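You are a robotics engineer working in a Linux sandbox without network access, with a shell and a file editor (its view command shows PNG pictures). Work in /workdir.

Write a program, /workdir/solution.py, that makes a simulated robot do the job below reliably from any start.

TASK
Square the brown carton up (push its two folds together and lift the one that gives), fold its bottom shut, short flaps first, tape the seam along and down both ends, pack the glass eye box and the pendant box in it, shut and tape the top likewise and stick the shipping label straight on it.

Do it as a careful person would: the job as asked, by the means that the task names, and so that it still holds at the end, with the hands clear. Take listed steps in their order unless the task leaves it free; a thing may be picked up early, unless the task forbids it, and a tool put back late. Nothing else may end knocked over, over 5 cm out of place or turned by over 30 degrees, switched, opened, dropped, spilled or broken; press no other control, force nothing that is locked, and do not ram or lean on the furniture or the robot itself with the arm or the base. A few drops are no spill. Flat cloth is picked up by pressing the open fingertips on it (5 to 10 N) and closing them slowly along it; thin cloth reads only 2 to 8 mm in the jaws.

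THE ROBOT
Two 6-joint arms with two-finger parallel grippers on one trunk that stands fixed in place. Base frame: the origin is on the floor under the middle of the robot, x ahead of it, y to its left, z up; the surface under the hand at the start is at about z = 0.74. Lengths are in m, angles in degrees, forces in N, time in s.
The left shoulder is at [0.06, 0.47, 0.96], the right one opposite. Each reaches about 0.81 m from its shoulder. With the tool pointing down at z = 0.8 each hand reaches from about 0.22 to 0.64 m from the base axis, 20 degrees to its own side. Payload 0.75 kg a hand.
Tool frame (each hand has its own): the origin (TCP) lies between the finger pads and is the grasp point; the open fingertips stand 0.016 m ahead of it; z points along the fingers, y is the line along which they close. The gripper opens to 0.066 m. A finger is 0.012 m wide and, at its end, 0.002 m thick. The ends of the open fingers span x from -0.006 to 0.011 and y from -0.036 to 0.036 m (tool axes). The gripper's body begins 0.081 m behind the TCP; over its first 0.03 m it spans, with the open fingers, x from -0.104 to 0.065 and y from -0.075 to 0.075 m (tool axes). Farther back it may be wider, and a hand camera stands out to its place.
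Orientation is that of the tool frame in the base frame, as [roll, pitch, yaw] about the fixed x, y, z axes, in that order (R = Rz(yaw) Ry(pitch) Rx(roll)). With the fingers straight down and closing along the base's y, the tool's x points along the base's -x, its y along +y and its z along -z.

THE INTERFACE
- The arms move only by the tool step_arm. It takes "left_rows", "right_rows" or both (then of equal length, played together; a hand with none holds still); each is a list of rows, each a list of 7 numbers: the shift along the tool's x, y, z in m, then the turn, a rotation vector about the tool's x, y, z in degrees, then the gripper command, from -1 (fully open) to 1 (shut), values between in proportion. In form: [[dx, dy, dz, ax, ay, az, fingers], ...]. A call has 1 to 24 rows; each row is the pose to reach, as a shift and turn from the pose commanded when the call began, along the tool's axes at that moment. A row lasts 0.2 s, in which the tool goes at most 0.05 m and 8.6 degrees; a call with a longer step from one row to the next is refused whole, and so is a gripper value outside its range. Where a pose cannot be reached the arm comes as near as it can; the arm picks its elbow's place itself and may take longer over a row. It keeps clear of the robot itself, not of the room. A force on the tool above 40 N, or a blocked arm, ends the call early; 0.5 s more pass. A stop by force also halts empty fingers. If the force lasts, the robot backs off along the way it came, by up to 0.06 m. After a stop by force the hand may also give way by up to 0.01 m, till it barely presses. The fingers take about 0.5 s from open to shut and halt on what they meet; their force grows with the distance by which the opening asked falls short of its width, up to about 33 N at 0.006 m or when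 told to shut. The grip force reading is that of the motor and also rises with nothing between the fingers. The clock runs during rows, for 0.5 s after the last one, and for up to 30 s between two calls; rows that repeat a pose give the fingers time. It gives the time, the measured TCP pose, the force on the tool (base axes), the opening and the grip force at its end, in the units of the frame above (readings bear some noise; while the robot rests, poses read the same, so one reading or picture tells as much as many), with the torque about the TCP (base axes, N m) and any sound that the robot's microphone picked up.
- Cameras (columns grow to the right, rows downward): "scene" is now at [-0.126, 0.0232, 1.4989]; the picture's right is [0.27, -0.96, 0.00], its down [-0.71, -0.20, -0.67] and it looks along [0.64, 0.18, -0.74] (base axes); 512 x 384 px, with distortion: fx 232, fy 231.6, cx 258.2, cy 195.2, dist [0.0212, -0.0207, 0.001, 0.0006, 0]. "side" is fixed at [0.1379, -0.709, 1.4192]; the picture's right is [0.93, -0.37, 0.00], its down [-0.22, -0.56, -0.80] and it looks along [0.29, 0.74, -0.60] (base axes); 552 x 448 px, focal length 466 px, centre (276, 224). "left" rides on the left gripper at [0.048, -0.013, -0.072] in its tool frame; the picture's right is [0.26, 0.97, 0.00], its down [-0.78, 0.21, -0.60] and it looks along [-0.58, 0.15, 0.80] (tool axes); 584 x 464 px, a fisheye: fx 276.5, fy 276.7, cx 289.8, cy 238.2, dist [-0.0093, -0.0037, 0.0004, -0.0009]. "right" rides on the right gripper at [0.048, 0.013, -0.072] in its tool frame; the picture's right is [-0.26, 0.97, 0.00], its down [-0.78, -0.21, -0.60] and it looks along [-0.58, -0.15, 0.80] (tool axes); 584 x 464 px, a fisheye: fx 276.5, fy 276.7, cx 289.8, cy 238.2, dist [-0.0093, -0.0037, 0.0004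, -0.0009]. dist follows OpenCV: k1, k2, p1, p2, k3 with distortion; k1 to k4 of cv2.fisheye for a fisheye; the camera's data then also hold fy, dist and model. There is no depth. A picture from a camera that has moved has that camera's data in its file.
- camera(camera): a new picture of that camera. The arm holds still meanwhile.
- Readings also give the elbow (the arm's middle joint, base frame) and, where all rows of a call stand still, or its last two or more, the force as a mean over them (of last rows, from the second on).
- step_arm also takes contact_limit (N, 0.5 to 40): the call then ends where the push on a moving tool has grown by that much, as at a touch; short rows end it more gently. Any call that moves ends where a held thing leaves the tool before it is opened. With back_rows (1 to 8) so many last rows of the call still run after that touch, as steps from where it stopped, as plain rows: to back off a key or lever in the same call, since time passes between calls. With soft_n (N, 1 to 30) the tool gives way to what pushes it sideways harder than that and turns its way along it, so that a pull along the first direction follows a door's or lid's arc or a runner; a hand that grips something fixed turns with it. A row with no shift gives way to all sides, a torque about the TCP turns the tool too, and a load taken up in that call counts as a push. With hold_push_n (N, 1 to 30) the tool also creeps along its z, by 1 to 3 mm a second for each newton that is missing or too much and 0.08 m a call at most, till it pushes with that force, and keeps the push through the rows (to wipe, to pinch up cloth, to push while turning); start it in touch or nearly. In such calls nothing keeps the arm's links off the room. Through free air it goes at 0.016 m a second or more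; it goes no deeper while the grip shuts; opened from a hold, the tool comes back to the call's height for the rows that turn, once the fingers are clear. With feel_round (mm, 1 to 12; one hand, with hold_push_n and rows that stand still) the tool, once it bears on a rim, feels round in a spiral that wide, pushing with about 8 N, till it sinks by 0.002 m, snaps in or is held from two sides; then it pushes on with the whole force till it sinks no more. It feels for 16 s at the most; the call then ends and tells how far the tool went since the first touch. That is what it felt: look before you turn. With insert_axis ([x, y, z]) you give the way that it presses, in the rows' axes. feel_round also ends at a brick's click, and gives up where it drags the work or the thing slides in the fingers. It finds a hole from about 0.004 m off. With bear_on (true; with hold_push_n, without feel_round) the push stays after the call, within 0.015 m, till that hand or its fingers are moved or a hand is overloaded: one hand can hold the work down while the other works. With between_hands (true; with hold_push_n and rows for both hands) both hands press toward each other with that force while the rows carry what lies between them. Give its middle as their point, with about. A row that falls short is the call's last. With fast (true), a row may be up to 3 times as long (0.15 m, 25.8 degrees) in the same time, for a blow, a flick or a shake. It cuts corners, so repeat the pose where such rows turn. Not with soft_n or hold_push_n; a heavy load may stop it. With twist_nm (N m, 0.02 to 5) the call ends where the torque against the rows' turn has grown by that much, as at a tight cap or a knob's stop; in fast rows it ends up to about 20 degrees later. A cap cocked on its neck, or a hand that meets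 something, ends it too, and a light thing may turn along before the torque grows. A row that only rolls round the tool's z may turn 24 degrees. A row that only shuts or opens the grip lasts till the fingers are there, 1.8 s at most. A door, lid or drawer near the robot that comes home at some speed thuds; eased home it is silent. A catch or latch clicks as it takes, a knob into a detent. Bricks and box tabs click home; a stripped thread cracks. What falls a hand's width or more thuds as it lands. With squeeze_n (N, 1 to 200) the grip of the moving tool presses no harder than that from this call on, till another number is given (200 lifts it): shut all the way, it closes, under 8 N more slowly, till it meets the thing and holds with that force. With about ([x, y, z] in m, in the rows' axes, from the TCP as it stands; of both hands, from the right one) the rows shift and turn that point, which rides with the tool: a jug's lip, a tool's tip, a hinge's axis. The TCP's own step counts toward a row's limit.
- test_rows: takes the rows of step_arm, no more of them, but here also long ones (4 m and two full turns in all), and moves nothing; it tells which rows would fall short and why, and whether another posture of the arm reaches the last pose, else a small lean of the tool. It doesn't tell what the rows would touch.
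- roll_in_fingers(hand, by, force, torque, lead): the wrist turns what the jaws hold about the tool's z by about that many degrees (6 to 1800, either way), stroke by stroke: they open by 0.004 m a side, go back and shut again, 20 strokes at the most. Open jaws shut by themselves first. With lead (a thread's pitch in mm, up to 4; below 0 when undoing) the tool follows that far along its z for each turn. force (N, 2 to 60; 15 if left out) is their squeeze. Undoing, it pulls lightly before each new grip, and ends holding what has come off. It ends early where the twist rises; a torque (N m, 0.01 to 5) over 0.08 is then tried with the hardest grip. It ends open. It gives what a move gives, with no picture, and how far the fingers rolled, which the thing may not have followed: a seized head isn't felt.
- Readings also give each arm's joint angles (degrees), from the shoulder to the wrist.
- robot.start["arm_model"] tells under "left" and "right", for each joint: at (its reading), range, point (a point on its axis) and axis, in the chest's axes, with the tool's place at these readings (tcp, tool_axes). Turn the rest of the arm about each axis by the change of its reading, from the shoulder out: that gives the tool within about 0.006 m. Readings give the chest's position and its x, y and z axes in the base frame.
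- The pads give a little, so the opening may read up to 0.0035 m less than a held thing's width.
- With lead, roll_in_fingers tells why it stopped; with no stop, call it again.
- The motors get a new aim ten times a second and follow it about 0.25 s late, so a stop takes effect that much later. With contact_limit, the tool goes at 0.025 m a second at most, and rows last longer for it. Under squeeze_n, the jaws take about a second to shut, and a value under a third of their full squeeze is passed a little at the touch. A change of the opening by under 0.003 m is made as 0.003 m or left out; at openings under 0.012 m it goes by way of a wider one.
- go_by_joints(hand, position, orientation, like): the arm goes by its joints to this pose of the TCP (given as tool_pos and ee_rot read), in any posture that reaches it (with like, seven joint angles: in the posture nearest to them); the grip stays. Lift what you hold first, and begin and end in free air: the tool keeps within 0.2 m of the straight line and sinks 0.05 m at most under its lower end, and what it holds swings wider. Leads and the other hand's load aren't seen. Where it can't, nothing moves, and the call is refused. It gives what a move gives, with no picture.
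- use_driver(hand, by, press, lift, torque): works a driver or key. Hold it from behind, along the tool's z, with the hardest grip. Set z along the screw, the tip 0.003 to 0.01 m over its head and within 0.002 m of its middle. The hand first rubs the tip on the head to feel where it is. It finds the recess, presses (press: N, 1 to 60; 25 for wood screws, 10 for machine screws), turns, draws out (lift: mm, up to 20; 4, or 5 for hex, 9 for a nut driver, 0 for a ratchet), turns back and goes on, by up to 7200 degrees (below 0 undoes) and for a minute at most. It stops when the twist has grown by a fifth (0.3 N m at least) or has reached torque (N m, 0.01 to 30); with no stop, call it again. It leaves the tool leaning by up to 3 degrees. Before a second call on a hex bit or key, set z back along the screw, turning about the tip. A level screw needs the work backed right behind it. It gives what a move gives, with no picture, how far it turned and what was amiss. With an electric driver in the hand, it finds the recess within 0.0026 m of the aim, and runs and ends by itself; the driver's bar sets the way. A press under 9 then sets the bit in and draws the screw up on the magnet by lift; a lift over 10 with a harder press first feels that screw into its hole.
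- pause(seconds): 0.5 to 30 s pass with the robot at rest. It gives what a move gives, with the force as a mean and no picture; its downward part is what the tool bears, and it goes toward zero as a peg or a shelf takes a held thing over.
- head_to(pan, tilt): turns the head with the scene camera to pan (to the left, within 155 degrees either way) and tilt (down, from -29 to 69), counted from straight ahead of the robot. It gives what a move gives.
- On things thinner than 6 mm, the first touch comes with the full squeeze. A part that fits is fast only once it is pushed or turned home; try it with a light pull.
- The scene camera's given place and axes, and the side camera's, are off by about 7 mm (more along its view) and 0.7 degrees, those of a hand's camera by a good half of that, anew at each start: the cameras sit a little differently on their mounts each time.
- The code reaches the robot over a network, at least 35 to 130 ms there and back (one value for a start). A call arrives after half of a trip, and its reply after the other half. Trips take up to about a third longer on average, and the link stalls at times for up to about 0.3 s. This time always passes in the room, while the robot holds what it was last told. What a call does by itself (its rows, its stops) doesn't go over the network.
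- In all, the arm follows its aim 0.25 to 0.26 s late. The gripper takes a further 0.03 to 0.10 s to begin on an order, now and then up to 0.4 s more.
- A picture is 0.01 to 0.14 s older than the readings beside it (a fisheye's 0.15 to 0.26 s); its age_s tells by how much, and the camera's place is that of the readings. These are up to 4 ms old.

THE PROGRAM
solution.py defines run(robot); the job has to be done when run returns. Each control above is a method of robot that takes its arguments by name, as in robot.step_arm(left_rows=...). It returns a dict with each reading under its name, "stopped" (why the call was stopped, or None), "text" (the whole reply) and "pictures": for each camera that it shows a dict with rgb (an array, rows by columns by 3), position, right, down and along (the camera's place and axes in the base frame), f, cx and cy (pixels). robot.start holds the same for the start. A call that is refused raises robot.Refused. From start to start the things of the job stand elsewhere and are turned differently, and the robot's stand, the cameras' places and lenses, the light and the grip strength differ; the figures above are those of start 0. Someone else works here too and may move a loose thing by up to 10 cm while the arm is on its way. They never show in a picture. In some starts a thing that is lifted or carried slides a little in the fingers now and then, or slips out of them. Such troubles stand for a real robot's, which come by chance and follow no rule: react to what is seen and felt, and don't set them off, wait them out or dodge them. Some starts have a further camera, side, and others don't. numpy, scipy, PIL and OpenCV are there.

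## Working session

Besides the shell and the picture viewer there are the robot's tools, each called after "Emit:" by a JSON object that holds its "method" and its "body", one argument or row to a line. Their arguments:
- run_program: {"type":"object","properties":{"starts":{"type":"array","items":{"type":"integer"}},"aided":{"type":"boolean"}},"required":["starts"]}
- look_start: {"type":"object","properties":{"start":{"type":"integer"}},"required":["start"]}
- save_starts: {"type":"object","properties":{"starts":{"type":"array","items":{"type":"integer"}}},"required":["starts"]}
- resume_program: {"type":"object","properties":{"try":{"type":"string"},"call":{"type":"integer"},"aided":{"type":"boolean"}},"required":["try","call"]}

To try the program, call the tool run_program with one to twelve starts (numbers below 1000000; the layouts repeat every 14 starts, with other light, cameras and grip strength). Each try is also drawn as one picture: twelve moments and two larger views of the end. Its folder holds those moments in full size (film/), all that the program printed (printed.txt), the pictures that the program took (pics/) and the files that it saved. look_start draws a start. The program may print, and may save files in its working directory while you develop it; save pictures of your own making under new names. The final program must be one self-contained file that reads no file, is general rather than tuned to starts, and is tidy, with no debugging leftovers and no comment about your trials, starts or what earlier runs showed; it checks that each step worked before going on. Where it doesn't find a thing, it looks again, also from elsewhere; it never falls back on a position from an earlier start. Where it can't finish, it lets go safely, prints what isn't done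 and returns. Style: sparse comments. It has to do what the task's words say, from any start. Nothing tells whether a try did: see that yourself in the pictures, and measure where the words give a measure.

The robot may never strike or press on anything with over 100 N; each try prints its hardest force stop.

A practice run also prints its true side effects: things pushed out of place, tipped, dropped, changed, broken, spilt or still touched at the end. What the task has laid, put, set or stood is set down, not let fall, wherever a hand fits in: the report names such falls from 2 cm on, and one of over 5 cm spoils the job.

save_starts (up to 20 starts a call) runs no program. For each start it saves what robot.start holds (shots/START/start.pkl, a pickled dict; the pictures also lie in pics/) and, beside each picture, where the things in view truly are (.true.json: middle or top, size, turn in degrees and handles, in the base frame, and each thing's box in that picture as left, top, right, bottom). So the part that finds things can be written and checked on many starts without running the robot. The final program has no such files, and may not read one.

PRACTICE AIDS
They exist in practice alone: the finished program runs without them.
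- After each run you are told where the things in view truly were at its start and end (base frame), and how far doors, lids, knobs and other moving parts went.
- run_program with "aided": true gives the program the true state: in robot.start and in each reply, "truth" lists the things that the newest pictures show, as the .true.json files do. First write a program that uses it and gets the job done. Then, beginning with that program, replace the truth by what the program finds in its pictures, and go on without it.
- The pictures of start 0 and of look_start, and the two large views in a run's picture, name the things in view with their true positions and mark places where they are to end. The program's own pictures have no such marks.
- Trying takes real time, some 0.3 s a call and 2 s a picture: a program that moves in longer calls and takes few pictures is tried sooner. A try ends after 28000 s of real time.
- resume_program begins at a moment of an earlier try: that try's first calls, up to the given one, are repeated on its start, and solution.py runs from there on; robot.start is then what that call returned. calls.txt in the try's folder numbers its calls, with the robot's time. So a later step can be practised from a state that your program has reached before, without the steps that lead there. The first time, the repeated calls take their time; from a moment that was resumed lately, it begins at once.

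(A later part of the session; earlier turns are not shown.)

```bash
cd /workdir/src; cat b_rig.py; cat z_dev.py; cat mk.py
```

```text
class Arm:
    """One arm: its calibration, the pose aimed at and the command that stands for it."""

    def __init__(self, name):
        self.name = name
        self.cal = np.zeros(15)  # joint offsets, camera turn, camera shift and shoulder shift, in degrees and mm
        self.slack = np.zeros(6)
        self.grip = OPEN
        self.wrist_up = False
        self.sent_is_exact = False

    def read(self, reply):
        key = self.name + '_'
        self.q = np.delete(reply[key + 'joint angles'], 2)
        R = Rotation.from_euler('xyz', reply[key + 'ee_rot'], degrees=True).as_matrix()
        self.reading = np.array(reply[key + 'tool_pos']), R
        self.width = reply[key + 'width']
        self.force = np.array(reply[key + 'ft_force'])

    def true_pose(self):
        p, R = forward(self.name, self.q + self.cal[:6])[:2]
        p0, R0 = forward(self.name, self.q)[:2]
        return self.reading[0] + p - p0 + self.cal[12:] / 1000, R @ R0.T @ self.reading[1]

    def tip(self):
        p, R = self.true_pose()
        return p + R @ TIP

    def aim_here(self):
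        self.p, self.R = self.true_pose()
        self.sent, self.sent_is_exact = self.reading, False

    def recalibrate(self, cal):
        q = self.joints(self.p, self.R)
        self.cal = cal
        self.p, self.R = self.pose(q)

    def joints(self, p, R):
        q = inverse(self.name, p - self.cal[12:] / 1000, R, self.wrist_up)
        return None if q is None else q - self.cal[:6]

    def pose(self, q):
        p, R = forward(self.name, q + self.cal[:6])[:2]
        return p + self.cal[12:] / 1000, R

    def commands(self, path):
        """Leads each pose by what the joints will lose to their weight and friction."""
        last, slack, out = self.joints(self.p, self.R), self.slack, []
        for p, R, grip in path:
            q = self.joints(p, R)
            if joint_margin(q) < 0:
                raise Trouble(f'the {self.name} hand cannot reach {np.round(p, 3)}')
            if last is not None:
                slack = np.clip(slack + np.clip((q - last) / 0.15, -1, 1), -1, 1)
            last = q
            tcp, _, elbow, wrist = forward(self.name, q)
            load = sum(w * np.hypot(*(a - shoulder(self.name))[:2]) for w, a in ((8.8, elbow), (8.8, wrist), (4.9, tcp)))
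            lead = slack * [0.18, 0.23 + 0.06 * load, 0.52, 0.27, 0.27, 0.2] - [0, 0.15 + 0.1 * load, 0.5, 0, 0, 0]
            out.append((*forward(self.name, q + lead)[:2], grip, slack))
        return out

    def give(self, p, force):
        """How far past p the hand must be sent to push there with this force."""
        around = np.cross(Z, p - shoulder(self.name))
        return around * (around @ force) / 125 + force / 2500

    def complete(self, p=None, R=None, grip=None):
        p = self.p if p is None else np.array(p, float)
        R = lean_into_reach(self.name, p - self.cal[12:] / 1000, self.R if R is None else R)
        return p, R, self.grip if grip is None else grip


class Rig:
    """Moves the arms in true base coordinates."""

    def __init__(self, robot):
        self.robot = robot
        self.arms = {name: Arm(name) for name in SIDE}
        self.left, self.right = self.arms['left'], self.arms['right']
        self.heard, self.gaze = '', None
        self.take(robot.start)
        for arm in self.arms.values():
            arm.aim_here()

    def take(self, reply):
        for arm in self.arms.values():
            arm.read(reply)
        self.heard += ' '.join(line for line in reply['text'].split('\n') if line.startswith('heard'))
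        return reply

    def call(self, control, **arguments):
        try:
            return self.take(getattr(self.robot, control)(**arguments))
        except self.robot.Refused as refusal:
            raise Trouble(str(refusal)) from None

    def pause(self, seconds):
        self.call('pause', seconds=seconds)

    def turn_head(self, pan, tilt):
        if self.gaze != (pan, tilt):
            self.call('head_to', pan=pan, tilt=tilt)
            self.gaze = pan, tilt

    def by_joints(self, arm, command, like):
        angles = Rotation.from_matrix(command[1]).as_euler('xyz', degrees=True)
        self.call('go_by_joints', hand=arm.name, position=list(command[0]), orientation=list(angles),
                  like=list(np.insert(like, 2, 0)))
        arm.sent, arm.sent_is_exact = command, True

    def resync(self, hand):
        """After a stop the command is known only roughly; a move by joints sets it anew."""
        arm = self.arms[hand]
        if not arm.sent_is_exact:
            with suppress(Trouble):
                self.by_joints(arm, arm.sent, arm.q)

    def cross_wrist(self, hand):
        """Takes the wrist through its straight pose, which only a move by joints can do."""
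        arm = self.arms[hand]
        q = arm.joints(arm.p, arm.R) * [1, 1, 1, 1, -1, 1]
        self.by_joints(arm, forward(hand, q)[:2], q)
        arm.wrist_up, (arm.p, arm.R) = not arm.wrist_up, arm.pose(q)

    def play(self, paths, **options):
        """Runs lists of (position, orientation, grip), one for each hand that moves."""
        count = max(map(len, paths.values()))
        paths = {h: [self.arms[h].complete(*pose) for pose in path + path[-1:] * (count - len(path))]
                 for h, path in paths.items()}
        plans = {h: self.arms[h].commands(path) for h, path in paths.items()}
        self.heard = ''
        for first in range(0, count, 24):
            last, rows = min(first + 24, count), {}
            for h, plan in plans.items():
                p0, R0 = self.arms[h].sent
                rows[h + '_rows'] = [[*(R0.T @ (p - p0)), *rotvec(R0.T @ R), float(g)] for p, R, g, _ in plan[first:last]]
            why = self.call('step_arm', **rows, **options)['stopped']
            for h, plan in plans.items():
                arm = self.arms[h]
                arm.p, arm.R, arm.grip = paths[h][last - 1]
                arm.sent, arm.slack = plan[last - 1][:2], plan[last - 1][3]
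                if why:
                    arm.aim_here()
            if why:
                raise Trouble(why)

    def line(self, step=0.032, swing=6, hold=0, options=None, **targets):
        """Straight moves of one or both hands; parts of a target that are None stay as they are."""
        ends = {h: self.arms[h].complete(*target) for h, target in targets.items()}
        turns = {h: rotvec(R @ self.arms[h].R.T) for h, (_, R, _) in ends.items()}
        count = 1 + int(max(max(np.linalg.norm(ends[h][0] - self.arms[h].p) / step, np.linalg.norm(turns[h]) / swing, 1)
                            for h in ends))
        times = [*np.arange(1, count + 1) / count, *[1] * hold]
        self.play({h: [(mix(self.arms[h].p, p, t), turn(turns[h] * t) @ self.arms[h].R, grip) for t in times]
                   for h, (p, _, grip) in ends.items()}, **(options or {}))

    def move(self, hand, pose, step=0.032, swing=6, hold=0, **options):
        self.line(step, swing, hold, options, **{hand: pose})

    def shift(self, hand, by, **more):
        self.move(hand, (self.arms[hand].p + by,), **more)

    def grip(self, hold=3, **grips):
        self.line(hold=hold, **{hand: (None, None, grip) for hand, grip in grips.items()})

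    def check_hold(self, what, least, most, *hands):
        if not all(least < self.arms[hand].width < most for hand in hands):
            raise Trouble(f'the {what} is not in the jaws')

    def pinch(self, *hands):
        self.grip(**dict.fromkeys(hands, SHUT))
        self.check_hold('flap', 0.0008, 0.012, *hands)

    def follow(self, hand, path):
        self.move(hand, path[0])
        self.play({hand: path[1:]})

    def settle(self, hand, pose, within=0.002, **more):
        """Moves there and then takes up what error is left."""
        self.move(hand, pose, **more)
        for _ in range(3):
            error = pose[0] - self.arms[hand].true_pose()[0]
            if np.linalg.norm(error) < within:
                break
            self.shift(hand, 0.8 * error)

    def touch_down(self, hand, within=0.024):
        """Lowers the hand in small steps till it no longer follows; returns the tool's height."""
        arm = self.arms[hand]
        for _ in range(int(within / 0.003)):
            before = arm.tip()[2]
            self.shift(hand, -0.003 * Z)
            if before - arm.tip()[2] < 0.0012 and arm.true_pose()[0][2] - arm.p[2] > 0.002:
                return arm.true_pose()[0][2]
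        raise Trouble(f'the {hand} hand found nothing to touch')

    def press(self, hand, pose, depth=0.009):
        """Goes down onto a surface and sinks the aim this far below it, about a newton a millimetre."""
        arm = self.arms[hand]
        self.move(hand, pose, step=0.01)
        for _ in range(2):
            missing = depth - (arm.true_pose()[0][2] - arm.p[2])
            if abs(missing) > 0.0015:
                self.shift(hand, -missing * Z)

    def travel(self, pace=1.0, **targets):
        """Long moves through free air, with the joints turning evenly."""
        ways, count = {}, 1
        for h, target in targets.items():
            self.resync(h)
            arm = self.arms[h]
            p, R, grip = arm.complete(*target)
            start, end = arm.joints(arm.p, arm.R), arm.joints(p, R)
            if joint_margin(end) < 0:
                raise Trouble(f'the {h} hand cannot reach {np.round(p, 3)}')
            ways[h] = arm.q if start is None else start, end, grip
            poses = [arm.pose(mix(*ways[h][:2], t)) for t in np.linspace(0, 1, 11)]
            for a, b in zip(poses, poses[1:]):
                rows = max(np.linalg.norm(a[0] - b[0]) / 0.035, np.linalg.norm(rotvec(a[1].T @ b[1])) / 6.5)
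                count = max(count, 1 + int(max(10 * rows, np.abs(end - ways[h][0]).max() / 9) / pace))
        self.play({h: [(*self.arms[h].pose(mix(start, end, i / count)), grip) for i in range(1, count + 1)]
                   for h, (start, end, grip) in ways.items()})


# ================= dev harness
import pickle, traceback, os
np.set_printoptions(precision=3, suppress=True, linewidth=170)
LOG = open('log.txt', 'w')
def log(*a): __import__('builtins').print(*a, file=LOG, flush=True)
class Proxy:
    def __init__(s, robot, n=0, T=None):
        s.r = robot; s.n = n; s.T = dict(T or {}); s.start = s.o = robot.start; s.Refused = robot.Refused; s.upd(s.o); s.dry = type(robot).__name__ == 'Fake'
    def upd(s, o):
        s.o = o
        for t in o.get('truth', []) if o.get('pictures') else []: s.T[t['name']] = dict(t, n=s.n)
    def __getattr__(s, k):
        f = getattr(s.r, k)
        def g(**kw):
            s.n += 1; o = f(**kw); s.upd(o); return o
        return g
_play = Rig.play
def play(s, paths, **kw):
    try: return _play(s, paths, **kw)
    finally:
      if s.robot.n>=CFG.get('quiet',0):
        line = f"{s.robot.n} {s.robot.o.get('clock',0):.0f}s"
        for h in paths:
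            a = s.arms[h]; p, R = a.true_pose(); i = lambda v: ','.join(str(int(round(x))) for x in v)
            line += f" {h[0]}({i(a.p*1000)}) e{i((p-a.p)*1000)} r{np.linalg.norm(rotvec(R@a.R.T)):.0f} F{i(a.force)} w{a.width*1000:.1f}"
        why = s.robot.o.get('stopped')
        log(line, s.heard.replace('heard:', '#')[:60], why[:110] if why else '')
Rig.play = play
def true_carton(T, guess):
    g = lambda n: T.get('brown carton ' + n, {'now': np.nan})
    t = T['brown carton']; az = wrap(t['yaw'], 180, guess.az); swapped = abs(wrap(az - t['yaw'])) > 90
    walls = sorted((g(n + ' wall') for n in ('left', 'right', 'back')), key=lambda w: -w.get('n', -1))
    shear = walls[0]['now'] if 'back' not in walls[0].get('name', '') else 180 - walls[0]['now']
    options = [replace(guess, az=az, shear=sh, centre=np.array(t['centre']) + k * replace(guess, az=az).R @ (0.092 * np.array([cos(sh), sin(sh), 0]) + Y * CARD / 2))
               for k in (1, -1) for sh in [shear if guess.pitch or (k == 1) != swapped else 180 - shear]]
    c = min(options, key=lambda c: np.linalg.norm(c.centre - guess.centre))
    end = 'top' if guess.far_end_shut else 'bottom'; front_near = c is options[0]
    names = dict(L='right' if swapped else 'left', R='left' if swapped else 'right', F='front' if front_near else 'back', K='back' if front_near else 'front')
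    c.flaps = {k: f['now'] if f.get('n', 0) >= t.get('n', 0) else np.nan for k, v in names.items() for f in [g(f'{v} {end} flap')]}
    c.fresh = t.get('n', 0) >= max(x.get('n', 0) for x in T.values())
    return c
def true_block(T, n):
    if n == 'label feeder':
        t = T['shipping label']; return Feeder(np.array(t['centre'][:2]), t['yaw'] + 90, LABEL)
    if 'gun' in n: return Gun(np.array(T[n]['centre']), rot(Z, T[n]['yaw']))
    return Block(np.array(T[n]['centre'][:2]), T[n]['yaw'], *BOXES[n])
def show(c): return f"({c.centre[0]*1000:.0f},{c.centre[1]*1000:.0f},{c.centre[2]*1000:.0f}) az{c.az:.1f} sh{c.shear:.1f} " + ' '.join(f'{k}{v:.0f}' for k, v in c.flaps.items())
RealEyes = Eyes
TRUE_NAME = {'purple': 'pendant box', 'teal': 'glass eye box'}
def true_like(T, thing):
    if isinstance(thing, Carton): return true_carton(T, thing)
    n = 'red tape gun' if isinstance(thing, Gun) else 'label feeder' if isinstance(thing, Feeder) else TRUE_NAME[thing.colour]
    b = true_block(T, n)
    if n in BOXES: b.yaw = wrap(b.yaw, 180, thing.yaw)
    return b
I = lambda v: ','.join(str(int(round(x))) for x in v)
class Eyes(RealEyes):
    def view(s, camera='scene'):
        r = s.rig.robot
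        if r.dry: r.camera(camera=camera); return None
        v = RealEyes.view(s, camera)
        pickle.dump((r.o['pictures'][camera], dict(r.T), s.head, {h: (a.q, a.cal, a.reading, a.width) for h, a in s.rig.arms.items()}), open(f'see{r.n:03d}.pkl', 'wb'))
        return v
    def find(s, guesses, camera='scene', **k):
        r = s.rig.robot; guess = guesses[0]
        if not r.dry:
            pickle.dump(([(type(g).__name__, vars(g)) for g in guesses], k), open(f'guess{r.n + 1:03d}.pkl', 'wb'))
            return RealEyes.find(s, guesses, camera, **k)
        s.view(camera)
        if isinstance(guess, Carton) and guess.shear == FLAT: c = r.T['brown carton']; return Carton(np.array([*c['centre'][:2], TABLE + CARD / 2 + HALF_WIDE]), c['yaw'], 90, 90).with_shear(2)
        return guess if isinstance(guess, Carton) else true_like(r.T, guess)
    def held_gun(s, guess):
        if s.rig.robot.dry: s.view(); return guess
        s.prior = guess; return RealEyes.held_gun(s, guess)
    def note(s, view, found, score, thing):
        r = s.rig.robot; T = r.T
        line = f"  SEE {r.n} {'' if found > (0.15 if view.arm else 0.25) else 'REJECTED '}{view.name[0]} q{score:.2f}/{found:.2f} "
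        if thing is None: return log(line)
        line += show(thing) if isinstance(thing, Carton) else f"{getattr(thing, 'colour', None) or type(thing).__name__}{' FLIPPED' if getattr(thing, 'flipped', 0) else ''} ({I(1000 * thing.at(0, 0, 0))}) y{thing.yaw:.0f}"
        try:
            t = true_like(T, thing)
            if isinstance(thing, Carton):
                line += f" |{' ' if t.fresh else ' STALE '}e{I(1000 * (thing.centre - t.centre))} a{thing.az - t.az:.1f} TRUE sh{t.shear:.0f} " + ' '.join(f'{k}{v:.0f}' for k, v in t.flaps.items()) + f" t{T['brown carton']['tilt']}"
            elif score == 1:
                c = true_carton(T, r.job.carton); true = true_roller(T, c)[0]; loc = lambda x: c.R.T @ (x - c.at(0, 0, 0)) * 1000; g = s.prior
                line += f" | true {I(true)} e{I(loc(thing.at(*GUN_ROLLER)) - true)} vs prior {I(1000 * g.R.T @ (thing.at(*GUN_ROLLER) - g.at(*GUN_ROLLER)))} rot {I(rotvec(g.R.T @ thing.R))}"
            else: line += f" | e{I(1000 * (thing.at(0, 0, 0) - t.at(0, 0, 0))[:2])} a{thing.yaw - t.yaw:.1f}"
        except Exception: pass
        log(line)
_calibrate = calibrate
def calibrate(views, carton):
    if views[0] is None: return dict(left=np.zeros(15), right=np.zeros(15), scene=np.zeros(6)), carton
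    cals, c = _calibrate(views, carton)
    for k, v in cals.items(): log('  CAL', k, np.round(v, 1))
    return cals, c
def _snap(job):
    r = job.rig.robot
    if not r.T or r.dry or not CFG.get('peek', 1): return
    job.eyes.view(); T = r.T; t = true_carton(T, job.carton)
    log('  PEEK', r.n, show(t), ''.join(f" {n[0]}({I(t.R.T @ (T[n]['centre'] - t.at(0, 0, -WALL)) * 1000)})y{wrap(T[n]['yaw'] - t.az, 180):.0f}t{T[n]['tilt']}" for n in (*BOXES, 'shipping label') if n in T))
Job.snap = _snap; Job.note = lambda job, *a: log('  NOTE', *a)
print = lambda *a: log('RETRY', *(str(x)[:170] for x in a), *[f'{f.name}:{f.lineno}' for f in traceback.extract_tb(__import__('sys').exc_info()[2])][2:-1])
_hold = Rig.check_hold
Rig.check_hold = lambda s, *a: None if s.robot.dry else _hold(s, *a)
_touch = Rig.touch_down
def touch(s, hand, **k):
    if not s.robot.dry: return _touch(s, hand, **k)
    s.shift(hand, -0.008 * Z); return s.arms[hand].p[2]
Rig.touch_down = touch
def state(job):
    plain = lambda x: x and (type(x).__name__, vars(x))
    return dict(n=job.rig.robot.n, T=job.rig.robot.T, arms={h: vars(a) for h, a in job.rig.arms.items()}, carton=plain(job.carton), things={k: plain(v) for k, v in job.things.items()},
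                more={k: v for k, v in vars(job).items() if k not in ('rig', 'eyes', 'carton', 'things', 'gun_home')}, eyes={k: v for k, v in vars(job.eyes).items() if k == 'head'})
def run(robot):
    st = pickle.load(open('/workdir/runs/' + CFG['state'], 'rb')) if CFG.get('state') else None
    r = Proxy(robot, *((st['n'], st['T']) if st else ())); job = Job(r); first = CFG.get('first', 0)
    if st:
        mk = lambda x: x and globals()[x[0]](**x[1])
        for h, a in job.rig.arms.items(): vars(a).update(st['arms'][h])
        job.carton = mk(st['carton']); job.things = {k: mk(v) for k, v in st['things'].items()}; vars(job).update(st['more']); vars(job.eyes).update(st['eyes']); first = CFG.get('first', st['step'])
    r.job = job
    if r.dry: robot.job = job
    try:
        steps = job.steps()
        for i in range(first, min(len(steps), CFG.get('last', 99) + 1)):
            log('STEP', i, steps[i][1].__name__)
            r.step = steps[i][0]
            if r.dry: robot.step = f'{i}:{steps[i][1].__name__}'
            steps[i][1]()
            pickle.dump(dict(state(job), step=i + 1), open(f'after{i}.pkl', 'wb')); log('SAVED', f'after{i}', 'call', r.n)
        if 'extra' in globals(): extra(job)
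    except Exception as e:
        where = [f'{f.name}:{f.lineno}' for f in traceback.extract_tb(e.__traceback__)][1:]
        log('ERROR', repr(e)[:200], *where)
        if r.dry: __import__('builtins').print('ERROR', robot.step, repr(e)[:200], *where)
def true_roller(T, c):
    g = T['red tape gun']; loc = lambda x: c.R.T @ (np.array(x) - c.at(0, 0, 0)) * 1000
    C, H = loc(g['centre']), loc(g['handles'][0]); d = H - C
    dip = np.degrees(np.arctan2(d[2], d[0])) - 10.3
    x, y = np.array([-cos(dip), 0, -sin(dip)]), np.array([sin(dip), 0, -cos(dip)])
    true = C + 142.5 * x - 51.5 * y; true[1] = C[1] - d[1] * 1.5
    return true, dip
def _peek(job, tag=''):
    h = job.rig.heard; gun_log(job, tag); job.rig.heard = h
Job.peek = _peek
def gun_log(job, tag='', cam='scene'):
    r = job.rig.robot
    if r.dry or not r.T or not CFG.get('peek', 1): return
    job.eyes.view(cam)
    c = true_carton(r.T, job.carton); g = r.T['red tape gun']; a = job.rig.right; p, R = a.true_pose()
    loc = lambda x: c.R.T @ (np.array(x) - c.at(0, 0, 0)) * 1000
    true, dip = true_roller(r.T, c)
    G = c.R.T @ R @ GUN_IN_HAND; nose = getattr(job, 'nose', ROLLER_IN_HAND); model = loc(p + R @ nose); cmd = loc(a.p + a.R @ nose)
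    i = lambda v: ','.join(str(int(round(t))) for t in v)
    log(f"  GUN {r.n} {tag} true {i(true)} dip{dip:.0f} | model {i(model)} | cmd {i(cmd)} | j1 {(a.q - a.joints(a.p, a.R))[0]:.1f} F{i(c.R.T@a.force)} w{a.width*1000:.1f} c{i(c.centre[:2]*1000)} az{c.az:.0f} F{c.flaps['F']:.0f} K{c.flaps['K']:.0f}", job.rig.heard[7:30])
    return true / 1000
#!/usr/bin/env python3
# mk.py key=value ... : dev build into solution.py (start=, state=run/afterN.pkl, first=, last=, extra=file, truth=0, dry=0,1,..)
import sys,os,glob
cfg={}
for a in sys.argv[1:]:
    k,v=a.split('='); cfg[k]=int(v) if v.lstrip('-').isdigit() else v
src=''.join(open(f).read() for f in sorted(glob.glob('/workdir/src/[a-g]_*.py')))
src+=f'\nCFG={cfg!r}\n'+open('/workdir/src/z_dev.py').read()
if 'extra' in cfg: src+=open('/workdir/src/xh.py').read()+open('/workdir/src/'+cfg['extra']).read()
open(cfg.get('out','/workdir/solution.py'),'w').write(src)
if 'dry' in cfg:
    for s in (range(14) if cfg['dry']=='all' else str(cfg['dry']).split(',')): os.system(f"python3 /workdir/src/dry.py {s} {cfg.get('out','/workdir/solution.py')}")
```

```bash
cd /workdir/src; cat c_things.py d_eyes.py
```

```text
# ---------------------------------------------------------------- the things

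INNER, WALL, CARD, FLAP = np.array([0.21, 0.184]), 0.086, 0.0035, 0.094
HALF_LONG, HALF_WIDE = (INNER + CARD) / 2
FLAT = 2
FLAPS = 'LRFK'  # the short flaps at -u and +u, the long ones at -v and +v


@dataclass
class Carton:
    """Own axes: u along the seam, v across it, w toward the end being worked on.

    That end faces up at pitch 0 and the robot at pitch 90. The walls meet at `shear` degrees.
    """
    centre: np.ndarray
    az: float
    pitch: float = 0.0
    shear: float = 90.0
    flaps: dict = field(default_factory=lambda: dict.fromkeys(FLAPS, 0.0))
    far_end_shut: bool = False

    @property
    def R(self):
        return rot(Z, self.az) @ rot(X, self.pitch)

    def at(self, u, v, w):
        """A point measured from the middle of the rim."""
        return self.centre + self.R @ [u, v, w + WALL / 2]

    def hinge(self, name, angle):
        """Middle of a flap's crease and the directions up the flap, to its inner side and along the crease."""
        slant = np.array([cos(self.shear), sin(self.shear), 0])
        sign = -1 if name in 'LF' else 1
        if name in 'LR':
            middle, crease, outward = sign * INNER[0] / 2 * X - 0.004 * Z, slant, sign * np.cross(slant, Z)
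        else:
            middle, crease, outward = sign * INNER[1] / 2 * slant, X, sign * Y
        up, inner = Z * cos(angle) - outward * sin(angle), -outward * cos(angle) - Z * sin(angle)
        return self.at(*middle + outward * CARD / 2), self.R @ up, self.R @ inner, self.R @ crease

    def pinch(self, name, angle, aside, lean, grip, back=0.0, radius=0.074):
        """Jaws round a short flap, aside from its middle and leaning along its edge."""
        hinge, up, _, crease = self.hinge(name, angle)
        R = frame(crease * sin(lean) - up * cos(lean), np.cross(up, crease))
        return hinge + up * radius + crease * aside - back * R[:, 2], R, grip

    def push(self, name, angle, radius, aside, R, grip=SHUT, off=0.003):
        """Fingertip on the outer face of a flap."""
        hinge, up, inner, crease = self.hinge(name, angle)
        return by_tip(hinge + up * radius + crease * aside - inner * off, R, grip)

    def on_wall(self, toward, aside, gap, lift=0.0):
        """Open fingers against the wall that lies behind the heading `toward`, in the carton's axes."""
        half = (HALF_WIDE if toward % 180 else HALF_LONG) + CARD / 2
        return by_tip(self.at(*rot(Z, toward) @ [-half - gap, aside, lift - 0.022]), self.R @ tool(toward, 28), OPEN)

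    def on_corner(self, toward, gap, lift=0.0):
        """Open fingers astride the upright edge that lies behind the diagonal heading `toward`."""
        way = rot(Z, toward) @ X
        corner = -np.sign(way) * [HALF_LONG + CARD / 2, HALF_WIDE + CARD / 2, 0]
        return by_tip(self.at(*corner + (0.028 - gap) * way + (lift - 0.022) * Z), self.R @ tool(toward, 28), OPEN)

    def with_flaps(self, **angles):
        return replace(self, flaps={**self.flaps, **angles})

    def with_shear(self, shear):
        """The same carton lying on the same wall."""
        move = INNER[1] / 2 * np.array([cos(shear) - cos(self.shear), sin(shear) - sin(self.shear), 0])
        return replace(self, centre=self.centre + self.R @ move, shear=shear)

    def placed(self, xy, az):
        return replace(self, centre=np.array([xy[0], xy[1], self.centre[2]]), az=az)

    def moved(self, by, angle):
        return self.placed(self.centre[:2] + by, self.az + angle)

    def raised(self, by):
        return replace(self, centre=self.centre + by * Z)

    def way_to(self, xy, az):
        count = 1 + int(max(abs(az - self.az) / 3.5, np.linalg.norm(xy - self.centre[:2]) / 0.008))
        return [self.placed(mix(self.centre[:2], xy, i / count), mix(self.az, az, i / count)) for i in range(1, count + 1)]

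    def parts(self):
        return dict(card=self.panels())

    def panels(self):
        """Walls and flaps as (centre, axes, size)."""
        out = []
        for name in FLAPS:
            length = INNER[int(name in 'LR')]
            hinge, up, inner, crease = self.hinge(name, 0)
            middle = hinge - up * ((hinge - self.centre) @ up)
            out.append((middle, np.c_[up, inner, crease], (WALL, CARD, length + 2 * CARD * sin(self.shear))))
            for mirror, angle in ((np.eye(3), self.flaps[name]), (np.eye(3) - 2 * np.outer(up, up), 90 * self.far_end_shut)):
                hinge, *axes = self.hinge(name, angle)
                axes = np.column_stack(axes)
                out.append((middle + mirror @ (hinge + axes[:, 0] * FLAP / 2 - middle), mirror @ axes,
                            (FLAP, CARD, length - 0.005)))
        return out


@dataclass
class Block:
    """Something that stands on the table."""
    xy: np.ndarray
    yaw: float
    size: tuple
    colour: str = None

    def moved(self, by, angle):
        return replace(self, xy=self.xy + by, yaw=self.yaw + angle)

    def tumbled(self):
        """The ways in which it may lie."""
        return [self, replace(self, size=np.take(self.size, [0, 2, 1]))]

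    def parts(self):
        return {self.colour: self.panels()}

    def at(self, x, y, z):
        return np.array([*self.xy, TABLE]) + rot(Z, self.yaw) @ [x, y, z]

    def panels(self):
        return [(self.at(0, 0, self.size[2] / 2), rot(Z, self.yaw), self.size)]


def disc(centre, axes, radius, height, count=6):
    """A cylinder made of boxes."""
    size = 2 * radius * cos(90 / count) * 1.008, 2 * radius * sin(90 / count), height
    return [(centre, axes @ rot(Z, 180 * i / count), size) for i in range(count)]


@dataclass
class Gun:
    """Own axes: x from the handle to the roller, z up as it lies on its side."""
    centre: np.ndarray
    R: np.ndarray

    @property
    def yaw(self):
        return heading(self.R[:, 0])

    @property
    def flipped(self):
        return self.R[2, 2] < -0.5

    def at(self, x, y, z):
        return self.centre + self.R @ [x, y, z]

    def moved(self, by, angle):
        return Gun(self.centre + [*by, 0], rot(Z, angle) @ self.R)

    def tumbled(self):
        return [Gun(self.centre, rot(Z, yaw) @ rot(X, roll)) for yaw in (0, 180) for roll in (0, 180)]

    def parts(self):
        return dict(tape=disc(self.at(0.0345, 0.008, 0), self.R, 0.0535, 0.05),
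                    red=[(self.at(-0.0895, -0.017, 0), self.R, (0.129, 0.018, 0.03)),
                         *disc(self.at(0.0345, 0.008, -0.025 if self.flipped else 0.025), self.R, 0.038, 0.001)])

    def panels(self):
        return [*sum(self.parts().values(), []), (self.at(0.115, -0.03, 0), self.R, (0.077, 0.065, 0.058))]


class Feeder(Block):
    """Placed by the label, which sticks out over its near edge."""

    def tumbled(self):
        return [self]

    def parts(self):
        Q = rot(Z, self.yaw)
        return dict(dark=[(self.at(0.026, 0, 0.037), Q, (0.118, 0.12, 0.074))],
                    white=[(self.at(0, 0, 0.0745), Q, (*self.size[:2], 0.001))])

    def panels(self):
        return sum(self.parts().values(), [])


LABEL = (0.114, 0.092, 0.075)
BOXES = {'pendant box': ((0.13, 0.052, 0.04), 'purple'), 'glass eye box': ((0.11, 0.055, 0.05), 'teal')}
GUN_HEIGHT, GUN_GRIP, GUN_ROLLER = TABLE + 0.029, (-0.06, -0.017, -0.004), np.array([0.1425, -0.0515, 0])
# Once lifted, the gun swings in the jaws till its handle rests on the hand.
ROLLER_IN_HAND, GUN_IN_HAND = np.array([-0.1613, -0.0381, 0.1233]), tool(0, 38).T
ROLLER = 0.011


def hanging_gun(p, R):
    return Gun(p + R @ (ROLLER_IN_HAND - GUN_IN_HAND @ GUN_ROLLER), R @ GUN_IN_HAND)


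def surface(thing):
    return np.vstack([centre + box_points(-np.array(size) / 2, np.array(size) / 2, 0.03) @ axes.T
                      for centre, axes, size in thing.panels()])



# ---------------------------------------------------------------- pictures

# Ranges of hue, saturation and value once the table is white.
COLOURS = dict(card=((20, 52), (0.3, 1), (0.14, 9)), tape=((18, 44), (0.7, 1), (0.2, 9)), red=((-22, 15), (0.42, 1), (0.2, 9)),
               teal=((140, 215), (0.3, 1), (0.12, 9)), purple=((245, 330), (0.3, 1), (0.1, 9)),
               print=((-30, 150), (0.22, 1), (0, 9)), dark=((-30, 330), (0, 1), (0, 0.36)), white=((-30, 330), (0, 0.2), (0.6, 9)))
CORNERS = np.array(list(product((-0.5, 0.5), repeat=3)))


def hsv(rgb):
    out = cv2.cvtColor(rgb.reshape(1, -1, 3).astype(np.float32), cv2.COLOR_RGB2HSV).reshape(rgb.shape)
    out[..., 0] = wrap(out[..., 0], around=150)
    return out


def has_colour(rgb, name):
    low, high = np.transpose(COLOURS[name])
    return ((hsv(rgb) >= low) & (hsv(rgb) <= high)).all(-1)


def is_background(rgb, name):
    """Neither of that colour, nor printed on it, nor so dark that it may be an arm in front of it."""
    unsure = dict(white=[], teal=['dark', 'print'], purple=['dark', 'print']).get(name, ['dark'])
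    return ~np.any([has_colour(rgb, colour) for colour in (name, *unsure)], 0)


def stack(panels):
    return [np.array(column, float) for column in zip(*panels)]


def cast(origin, rays, panels):
    """After how many of its lengths each ray meets a box, and the normal of the face that it meets."""
    centres, axes, sizes = stack(panels)
    start, way = np.einsum('bi,bij->bj', origin - centres, axes), np.einsum('ni,bij->nbj', rays, axes) + 1e-12
    a, b = (-sizes / 2 - start) / way, (sizes / 2 - start) / way
    entry = np.minimum(a, b)
    depth = np.where(entry.max(-1).clip(0) < np.maximum(a, b).min(-1), entry.max(-1), np.inf)
    box = depth.argmin(1)
    return depth.min(1), axes[box, :, entry[np.arange(len(rays)), box].argmax(1)]


@dataclass
class Outline:
    """Points on the edges of a model's boxes, and the lines of sight along which the picture has them."""
    colour: str
    box: np.ndarray
    point: np.ndarray
    axis: np.ndarray
    sight: np.ndarray
    weight: np.ndarray
    expected: int

    def gaps(self, view, parts):
        """In pixels."""
        centres, axes, sizes = (column[self.box] for column in stack(parts[self.colour]))
        normal = np.cross(centres + np.einsum('nij,nj->ni', axes, self.point * sizes) - view.place,
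                          axes[np.arange(len(axes)), :, self.axis])
        return view.K[0, 0] * (normal * (self.sight @ view.axes.T)).sum(1) / np.linalg.norm(normal, axis=1)


class View:
    """A picture, balanced so that the table is white, and the camera that took it."""

    def __init__(self, picture, arm=None):
        self.arm, self.name = copy(arm), arm.name if arm else 'scene'
        self.given = np.array(picture['position']), frame(picture['along'], np.array(picture['down']))
        self.place, self.axes = self.given
        self.K = np.array([[picture['f'], 0, picture['cx']], [0, picture.get('fy', picture['f']), picture['cy']], [0, 0, 1]])
        self.dist, self.fisheye = np.array(picture.get('dist', np.zeros(5)), float), picture.get('model') == 'fisheye'
        self.rgb = np.array(picture['rgb'], np.float32)
        table = self.read(self.pixels(box_points((0.3, -0.45, TABLE), (0.7, 0.45, TABLE), 0.01)))
        level = table.min(1)
        self.rgb /= np.maximum(np.median(table[level >= 0.8 * np.percentile(level, 99)], 0), 20)

    def correct(self, cal):
        """Places the camera by a calibration: its own turn and shift, or all of its arm's."""
        place, axes = self.given
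        if self.arm:
            self.arm.cal = cal
            (p0, R0), (p, R) = self.arm.reading, self.arm.true_pose()
            place, axes, cal = p + R @ R0.T @ (place - p0), R @ R0.T @ axes, cal[6:12]
        self.place, self.axes = place + axes @ cal[3:] / 1000, axes @ turn(cal[:3])

    def pixels(self, P):
        q = (np.reshape(P, (-1, 3)) - self.place) @ self.axes
        flat = q[:, :2] / np.maximum(q[:, 2:], 1e-6)
        if self.fisheye:
            uv = cv2.fisheye.distortPoints(flat[None], self.K, self.dist)[0]
        else:
            uv = cv2.projectPoints(np.c_[flat, np.ones(len(q))], np.zeros(3), np.zeros(3), self.K, self.dist)[0][:, 0]
        return np.where(np.linalg.norm(flat, axis=1, keepdims=True) < 1.5, uv, -99).reshape(*np.shape(P)[:-1], 2)

    def sights(self, uv):
        """Lines of sight in the camera's own axes."""
        flat = (cv2.fisheye if self.fisheye else cv2).undistortPoints(np.array([uv], float), self.K, self.dist).reshape(-1, 2)
        return np.c_[flat, np.ones(len(flat))] / np.sqrt(1 + (flat ** 2).sum(1, keepdims=True))

    def read(self, uv):
        """Colours between the pixels; black outside the picture."""
        return np.stack([ndimage.map_coordinates(layer, [uv[..., 1], uv[..., 0]], order=1)
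                         for layer in np.moveaxis(self.rgb, 2, 0)], -1)

    def search(self, thing, reach, turns, cell=0.004):
        """Slides and turns a thing on the table to where its silhouette covers most of its colours."""
        corners = np.vstack([c + CORNERS * size @ axes.T for c, axes, size in thing.panels()])
        middle, steps = corners.mean(0), int(reach / cell)
        half = int(min(1.5 * np.linalg.norm(corners - middle, axis=1).max(), 0.4) / cell)
        grid = np.mgrid[-half - steps:half + steps + 1, -half - steps:half + steps + 1, :1][..., 0].T * cell
        rgb = self.read(self.pixels(middle + grid))
        maps = {c: has_colour(rgb, c).astype(np.float32) - is_background(rgb, c) for c in thing.parts()}
        distance = np.linalg.norm(grid[half:-half, half:-half], axis=-1)
        results = []
        for angle in turns:
            score, covered = 0, np.zeros((2 * half + 1,) * 2, np.uint8)
            for colour, panels in reversed(thing.moved((0, 0), angle).parts().items()):
                shape = np.zeros_like(covered)
                for centre, axes, size in panels:
                    rays = centre + CORNERS * size @ axes.T - self.place
                    flat = self.place + rays * (middle[2] - self.place[2]) / np.minimum(rays[:, 2:], -0.01) - middle
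                    cv2.fillConvexPoly(shape, cv2.convexHull(np.int32(16 * (flat[:, :2] / cell + half))), 1, shift=4)
                shape, covered = shape & ~covered, shape | covered
                rim = cv2.dilate(shape, None, iterations=2) - shape
                score = score + cv2.matchTemplate(maps[colour], np.float32(shape) - np.float32(rim) / 2, cv2.TM_CCORR)
            score = score / covered.sum() - 0.05 * distance / reach - 0.0004 * abs(angle)
            row, column = np.unravel_index(score.argmax(), score.shape)
            results.append((score.max(), (column - steps) * cell, (row - steps) * cell, angle))
        score, dx, dy, angle = max(results)
        return thing.moved((dx, dy), angle), score

    def outline(self, colour, panels, reach):
        """Looks for each piece of the model's silhouette and ridges within `reach` pixels."""
        centres, axes, sizes = stack(panels)
        pixel = np.linalg.norm(centres.mean(0) - self.place) / self.K[0, 0]
        edges = [(b, axis, *np.insert(corner, axis, (i + 0.5) / n - 0.5))
                 for b in range(len(panels)) for axis in range(3) for corner in CORNERS[:4, 1:]
                 for n in [int(sizes[b, axis] / max(2 * pixel, 0.003) + 0.5)] for i in range(n)]
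        (box, axis), point = np.int32(edges)[:, :2].T, np.array(edges)[:, 2:]
        P, D = centres[box] + np.einsum('nij,nj->ni', axes[box], point * sizes[box]), axes[box, :, axis]
        N = np.cross(P - self.place, D)
        N /= np.linalg.norm(N, axis=1, keepdims=True)
        N *= np.sign((N * (P - centres[box])).sum(1, keepdims=True))
        depth, face = map(np.array, zip(*(cast(self.place, P + N * pixel * k - self.place, panels) for k in (-2.5, 0, 0.1, 1.5, 2.5))))
        ridge = np.isfinite(depth[[0, 4]]).all(0) & (depth[1] > 0.999) & (np.abs((face[0] * face[4]).sum(1)) < 0.7) & (colour == 'card')
        seen = ridge | np.isinf(depth[2:]).all(0)
        box, axis, point, P, D, N, ridge = (a[seen] for a in (box, axis, point, P, D, N, ridge))
        uv = self.pixels(P)
        normal = (self.pixels(P + 0.001 * D) - uv) @ [[0, 1], [-1, 0]]
        normal *= np.sign((normal * (self.pixels(P + 0.001 * N) - uv)).sum(1, keepdims=True))
        normal /= np.linalg.norm(normal, axis=1, keepdims=True) + 1e-9
        along = np.arange(-reach - 2, reach + 2.1, 0.5)
        rgb = self.read(uv[:, None] + along[:, None] * normal[:, None])
        step = np.linalg.norm(rgb[:, 2:] - rgb[:, :-2], axis=-1)
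        before, strength, after = step[:, 2:-4], step[:, 3:-3], step[:, 4:-2]
        inside, outside = rgb[:, :-8], rgb[:, 8:]
        change = hsv(outside) - hsv(inside)
        shaded_table = (change[..., 1] < -0.2) & (change[..., 2] > -0.03)
        beyond = np.where(ridge[:, None], has_colour(outside, colour), is_background(outside, colour) | shaded_table)
        valid = has_colour(inside, colour) & beyond & (strength > np.maximum(before, after))
        merit = valid * strength / (1 + (along[4:-4] / reach) ** 2)
        rows = np.flatnonzero(merit.max(1) > 0.04)
        before, strength, after = (a[rows, merit[rows].argmax(1)] for a in (before, strength, after))
        offset = along[4:-4][merit[rows].argmax(1)] + 0.25 * (after - before) / (2 * strength - before - after)
        sight = self.sights(np.vstack([uv[rows] + offset[:, None] * normal[rows], [0, 0]]))[:-1]
        return Outline(colour, box[rows], point[rows], axis[rows], sight, np.minimum(strength / 0.15, 1), len(P))

    def fit(self, model, spread, reaches=(7, 4, 2)):
        """Fits model(x), which may also move the camera, with x near zero by `spread`; returns it and its outlines."""
        x = np.zeros(len(spread))
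        for reach in reaches:
            outlines = [self.outline(colour, panels, reach) for colour, panels in model(x * spread).parts().items()]

            def misfit(x):
                parts = model(x * spread).parts()
                return np.concatenate([x, *(o.weight * soften(o.gaps(self, parts), reach / 4) / 1.5 for o in outlines)])

            x = least_squares(misfit, x, max_nfev=12, ftol=1e-3).x
        return model(x * spread), outlines


def soften(gaps, scale):
    """Makes gaps far over `scale` count for little."""
    return scale * np.sign(gaps) * np.sqrt(np.log1p((gaps / scale) ** 2))


ARM_SPREAD = np.array([1, 1, 1, 4, 4, 4, 0.4, 0.4, 0.4, 3, 3, 3, 4, 4, 4])
HEAD_SPREAD = np.array([0.5, 0.5, 0.5, 5, 5, 7])


def calibrate(views, carton):
    """Fits both arms, the scene camera and the flat carton to pictures of it."""
    spread = np.r_[ARM_SPREAD, ARM_SPREAD, HEAD_SPREAD, 0.02, 0.02, 3]

    def split(x):
        left, right, scene, pose = np.split(x * spread, [15, 30, 36])
        return dict(left=left, right=right, scene=scene), carton.moved(pose[:2], pose[2])

    def trace(view, first):
        cals, flat = split(x)
        cal = cals[view.name]
        view.correct(cal)
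        if first:
            flat = view.search(flat, 0.08, range(-12, 13, 3))[0]

        def model(change):
            view.correct(cal + (np.r_[np.zeros(6), change, 0, 0, 0] if view.arm else change))
            return flat

        return view.fit(model, np.repeat([3, 15], 3) if first else np.repeat([0.5, 3], 3), (24, 12, 6, 3) if first else (6, 3))[1][0]

    def misfit(x):
        cals, flat = split(x)
        parts, out = flat.parts(), [x]
        for view, outline in zip(views, outlines):
            view.correct(cals[view.name])
            out.append(soften(outline.gaps(view, parts), 3) / (8 if view.arm else 1.5))
        return np.concatenate(out)

    x = np.zeros(len(spread))
    for first in (True, False):
        outlines = [trace(view, first) for view in views]
        x = least_squares(misfit, x, max_nfev=15, ftol=1e-3).x
    return split(x)


def share(outlines):
    """How much of the expected outline the picture has."""
    return sum(len(o.box) for o in outlines) / max(1, sum(o.expected for o in outlines))


def fit_carton(view, rough):
    def model(x):
        carton = rough.moved(x[:2], x[2]).with_flaps(**{name: rough.flaps[name] + by for name, by in zip(FLAPS, x[4:])})
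        return carton.with_shear(rough.shear + x[3]) if rough.pitch else replace(carton, shear=90 + x[3])

    return view.fit(model, np.r_[0.006, 0.006, 2, 8 if rough.pitch else 2, [5] * 4], (6, 4, 3, 2))


def fit_rigid(view, rough):
    return view.fit(lambda x: rough.moved(x[:2], x[2]), (0.01, 0.01, 5), (10, 5, 3) if view.arm else (4, 2, 2))


class Eyes:
    def __init__(self, rig):
        self.rig, self.head = rig, np.zeros(6)

    def view(self, camera='scene'):
        arm = self.rig.arms.get(camera)
        view = View(self.rig.robot.camera(camera=camera)['pictures'][camera], arm)
        view.correct(arm.cal if arm else self.head)
        return view

    def find(self, guesses, camera='scene', reach=0.12, turns=range(-30, 31, 6)):
        """The thing where the camera sees it now, near one of the guesses; or None."""
        view, fits = self.view(camera), []
        for guess in guesses:
            folds = isinstance(guess, Carton) and guess.shear != FLAT
            rough = view.search(guess, reach, turns)[0]
            rough, score = view.search(rough, 0.03, range(-6, 7, 2), 0.004 if folds else 0.003)
            if score > 0.3:
                thing, outlines = (fit_carton if folds else fit_rigid)(view, rough)
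                fits.append((share(outlines), score, thing))
        found, score, thing = max(fits, key=lambda fit: fit[0] + fit[1], default=(0, 0, None))
        self.note(view, found, score, thing)
        return thing if found > (0.15 if view.arm else 0.25) else None

    def held_gun(self, guess):
        """Fits the gun as it hangs in the jaws, turning it about the place where they hold it."""
        view, held = self.view(), guess.at(*GUN_GRIP)

        def model(x):
            R = guess.R @ turn(x[:3])
            return Gun(held + guess.R @ x[3:] - R @ GUN_GRIP, R)

        gun, outlines = view.fit(model, (3, 3, 4, 0.008, 0.003, 0.005), (10, 6, 3, 2))
        self.note(view, share(outlines), 1, gun)
        return gun if share(outlines) > 0.25 else None
```

```bash
cd /workdir; ls runs | tail -30 | tr '\n' ' '; cat lg errs; for s in 2 7 13; do echo == $s; sed -n '/^STEP 1 /,/^STEP 2 /p' runs/099_start$s/log.txt | head -24 | cut -c1-190; done
```

```text
098_start13 098_start2 098_start3 098_start4 098_start5 098_start6 098_start7 098_start8 098_start9 099_start1 099_start10 099_start11 099_start13 099_start17 099_start18 099_start2 099_start23 099_start26 099_start5 099_start6 099_start7 100_start26 101_start26 102_start26 103_start26 104_start26 105_start26 106_start26 107_start26 108_start10 #!/bin/bash
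# lg [pattern] : newest run's log
d=${RUN:-$(ls -dt /workdir/runs/*/ | head -1)}; echo $d; grep -E "${1:-.}" $d/log.txt | cut -c1-${W:-150} | tail -${N:-200}
#!/bin/bash
# errs RUNNUMBER : last step and error of each start
for d in $(ls -d /workdir/runs/$1_start* | sort -V); do echo "$(basename $d) $(grep STEP $d/log.txt | tail -1 | cut -c6-) $(grep -E 'ERROR' $d/log.txt | sed 's/the readings are from.*measured one//; s/Trouble//' | cut -c7-${W:-210})"; done
== 2
STEP 1 erect
  NOTE detour l 19 0 0
  NOTE detour r 14 0 0
67 126s l(301,202,806) e0,-1,1 r0 F2,-1,2 w0.0 r(339,-211,815) e-1,-1,0 r0 F1,0,1 w66.0  
  SEE 68 s q0.82/0.49 (316,-9,747) az-88.7 sh2.0 L0 R0 F0 K0 | STALE e4,-2,0 a-0.7 TRUE sh2 L0 R-0 F0 K0 t0
69 127s l(303,202,781) e0,0,1 r0 F2,-1,1 w0.0 r(337,-211,790) e-1,0,0 r0 F1,1,1 w66.0  
70 128s l(303,202,764) e0,0,0 r0 F1,-1,2 w0.0 r(337,-211,773) e0,0,0 r0 F0,1,2 w66.0  
71 129s l(303,202,761) e0,-1,1 r0 F0,-1,2 w0.0  
72 130s l(303,202,758) e-1,0,0 r0 F1,-1,2 w0.0  
73 131s l(303,202,755) e0,0,1 r0 F-1,1,8 w0.0  
74 132s l(303,202,752) e0,0,4 r0 F-6,4,21 w0.0  
75 133s r(337,-211,770) e-1,-1,0 r0 F0,0,1 w66.0  
76 134s r(337,-211,767) e-2,-1,-1 r1 F0,0,2 w66.0  
77 135s r(337,-211,764) e-1,-1,1 r0 F-5,-3,13 w66.0  
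78 136s r(337,-211,761) e-1,-1,4 r0 F-8,-8,23 w66.0  
79 137s l(303,201,757) e1,0,0 r0 F2,-2,-3 w0.0 r(337,-209,766) e1,1,1 r0 F0,0,-4 w66.0  
80 138s l(303,196,756) e2,0,1 r0 F2,-3,-2 w0.0 r(337,-197,765) e2,1,1 r0 F-2,-2,2 w66.0  
81 139s l(298,189,754) e8,5,3 r1 F-2,9,10 w0.0 r(332,-189,765) e5,-6,0 r1 F0,-7,3 w66.0  
82 141s r(332,-188,781) e4,-7,-2 r1 F1,-6,-4 w66.0  
83 143s l(292,178,754) e15,12,3 r2 F-1,17,15 w0.0 r(325,-176,781) e9,-21,-5 r2 F-2,-15,2 w66.0  
84 146s l(296,184,761) e3,10,-4 r1 F2,5,-4 w0.0 r(329,-174,821) e8,-14,-3 r1 F1,-8,-3 w66.0  
  NOTE span 5.8
85 148s l(292,178,754) e12,13,3 r2 F-4,20,21 w0.0 r(325,-177,765) e6,-19,-1 r3 F-7,-17,25 w66.0  
86 150s l(303,203,760) e0,0,-1 r0 F2,-2,-3 w0.0 r(337,-209,769) e0,0,-1 r0 F1,2,-2 w66.0  
== 7
STEP 1 erect
  NOTE detour l 11 0 0
  NOTE detour r 14 0 0
67 128s l(396,95,806) e-1,-2,0 r0 F-4,4,1 w0.0 r(421,-319,815) e0,0,0 r0 F1,1,1 w65.9  
68 129s r(421,-319,815) e0,0,-1 r0 F1,0,1 w65.9  
  SEE 69 s q0.96/0.82 (404,-117,747) az-90.1 sh2.0 L0 R0 F0 K0 | STALE e-8,3,0 a-0.1 TRUE sh2 L0 R-0 F0 K0 t0
70 130s l(396,95,781) e-2,-2,-1 r0 F0,-1,2 w0.0 r(421,-319,790) e1,0,1 r0 F1,0,2 w65.9  
71 131s l(396,95,764) e-3,-1,-2 r0 F0,0,1 w0.0 r(421,-319,773) e1,0,0 r0 F1,1,1 w65.9  
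72 132s l(396,95,761) e-3,-1,-2 r0 F0,-1,2 w0.0  
73 133s l(396,95,758) e-3,-1,-2 r0 F0,0,2 w0.0  
74 134s l(396,95,755) e-3,-1,0 r0 F-1,2,8 w0.0  
75 135s l(396,95,752) e-3,-1,3 r0 F-5,5,12 w0.0  
76 136s r(421,-319,770) e0,-1,0 r0 F1,0,2 w65.9  
77 137s r(421,-319,767) e0,-1,0 r0 F1,1,2 w65.9  
78 138s r(421,-319,764) e0,0,1 r0 F-1,0,8 w65.9  
79 139s r(421,-319,761) e0,0,4 r0 F-6,-3,18 w65.9  
80 140s l(396,93,756) e-1,-1,0 r0 F3,-3,0 w0.0 r(421,-317,766) e-2,-1,0 r0 F0,-1,-3 w65.9  
81 142s l(396,89,755) e2,0,2 r0 F4,-3,-2 w0.0 r(421,-305,765) e0,0,1 r0 F-2,-1,1 w65.9  
82 143s l(387,77,753) e13,9,3 r1 F-3,9,8 w0.0 r(417,-294,765) e4,-10,0 r1 F-3,-8,4 w65.9  
83 145s r(417,-293,781) e3,-11,-2 r1 F0,-6,-4 w65.9  
84 148s l(374,60,753) e30,24,3 r3 F-2,16,11 w0.0 r(412,-276,781) e8,-27,-3 r2 F-2,-15,1 w65.9  
85 150s l(382,70,760) e13,16,-3 r2 F4,3,-2 w0.0 r(415,-277,821) e6,-18,-2 r1 F0,-7,-4 w65.9  
  NOTE span 6.6
86 152s l(374,60,753) e27,25,3 r3 F-2,17,14 w0.0 r(412,-277,765) e6,-26,0 r2 F-5,-17,18 w65.9  
== 13
STEP 1 erect
  NOTE detour l 11 0 0
  NOTE detour r 14 0 0
67 128s l(354,193,806) e0,-3,2 r0 F-2,3,0 w0.0 r(381,-221,815) e-1,0,0 r0 F0,1,2 w66.0  
  SEE 68 s q0.93/0.85 (363,-18,747) az-89.7 sh2.0 L0 R0 F0 K0 | STALE e1,2,0 a0.3 TRUE sh2 L0 Rnan F0 K0 t0
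69 129s l(354,193,781) e-2,-1,1 r0 F0,-1,2 w0.0 r(381,-221,790) e0,1,0 r0 F1,0,2 w66.0  
70 130s l(354,193,764) e-2,-1,0 r0 F1,-1,2 w0.0 r(381,-221,773) e0,0,0 r0 F1,0,0 w66.0  
71 131s l(354,193,761) e-3,0,-1 r0 F0,1,2 w0.0  
72 132s l(354,193,758) e-3,0,0 r0 F0,0,2 w0.0  
73 133s l(354,193,755) e-3,0,0 r0 F-3,2,8 w0.0  
74 134s l(354,193,752) e-3,0,3 r0 F-5,4,15 w0.0  
75 135s r(381,-221,770) e-1,0,-1 r0 F0,0,2 w66.0  
76 136s r(381,-221,767) e-1,0,0 r0 F0,0,1 w66.0  
77 137s r(381,-221,764) e-1,0,2 r0 F-3,-3,11 w66.0  
78 138s l(354,192,757) e0,0,-1 r0 F3,-3,-1 w0.0 r(381,-219,767) e1,0,1 r0 F0,-2,-3 w66.0  
79 140s l(354,187,756) e2,2,1 r1 F2,-2,-2 w0.0 r(381,-207,766) e2,1,1 r0 F-3,-3,1 w66.0  
80 141s l(348,177,754) e9,6,3 r1 F-2,9,11 w0.0 r(376,-197,766) e6,-9,0 r1 F-2,-8,5 w66.0  
81 143s r(376,-196,782) e6,-10,-3 r1 F2,-6,-4 w66.0  
82 145s l(339,163,754) e21,18,3 r3 F-2,16,12 w0.0 r(368,-182,782) e10,-25,-5 r2 F-3,-17,2 w66.0  
83 148s l(344,171,761) e6,13,-4 r2 F4,4,-3 w0.0 r(372,-182,823) e8,-16,-4 r1 F0,-9,-3 w66.0  
  NOTE span 6.8
84 150s l(339,163,754) e17,18,3 r3 F-2,18,14 w0.0 r(368,-183,766) e8,-24,-1 r3 F-6,-19,20 w66.0  
85 152s l(354,193,760) e0,0,-1 r0 F3,-2,-3 w0.0 r(381,-219,770) e0,0,-1 r0 F3,2,-2 w66.0  
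RETRY the carton did not open; trying again
```

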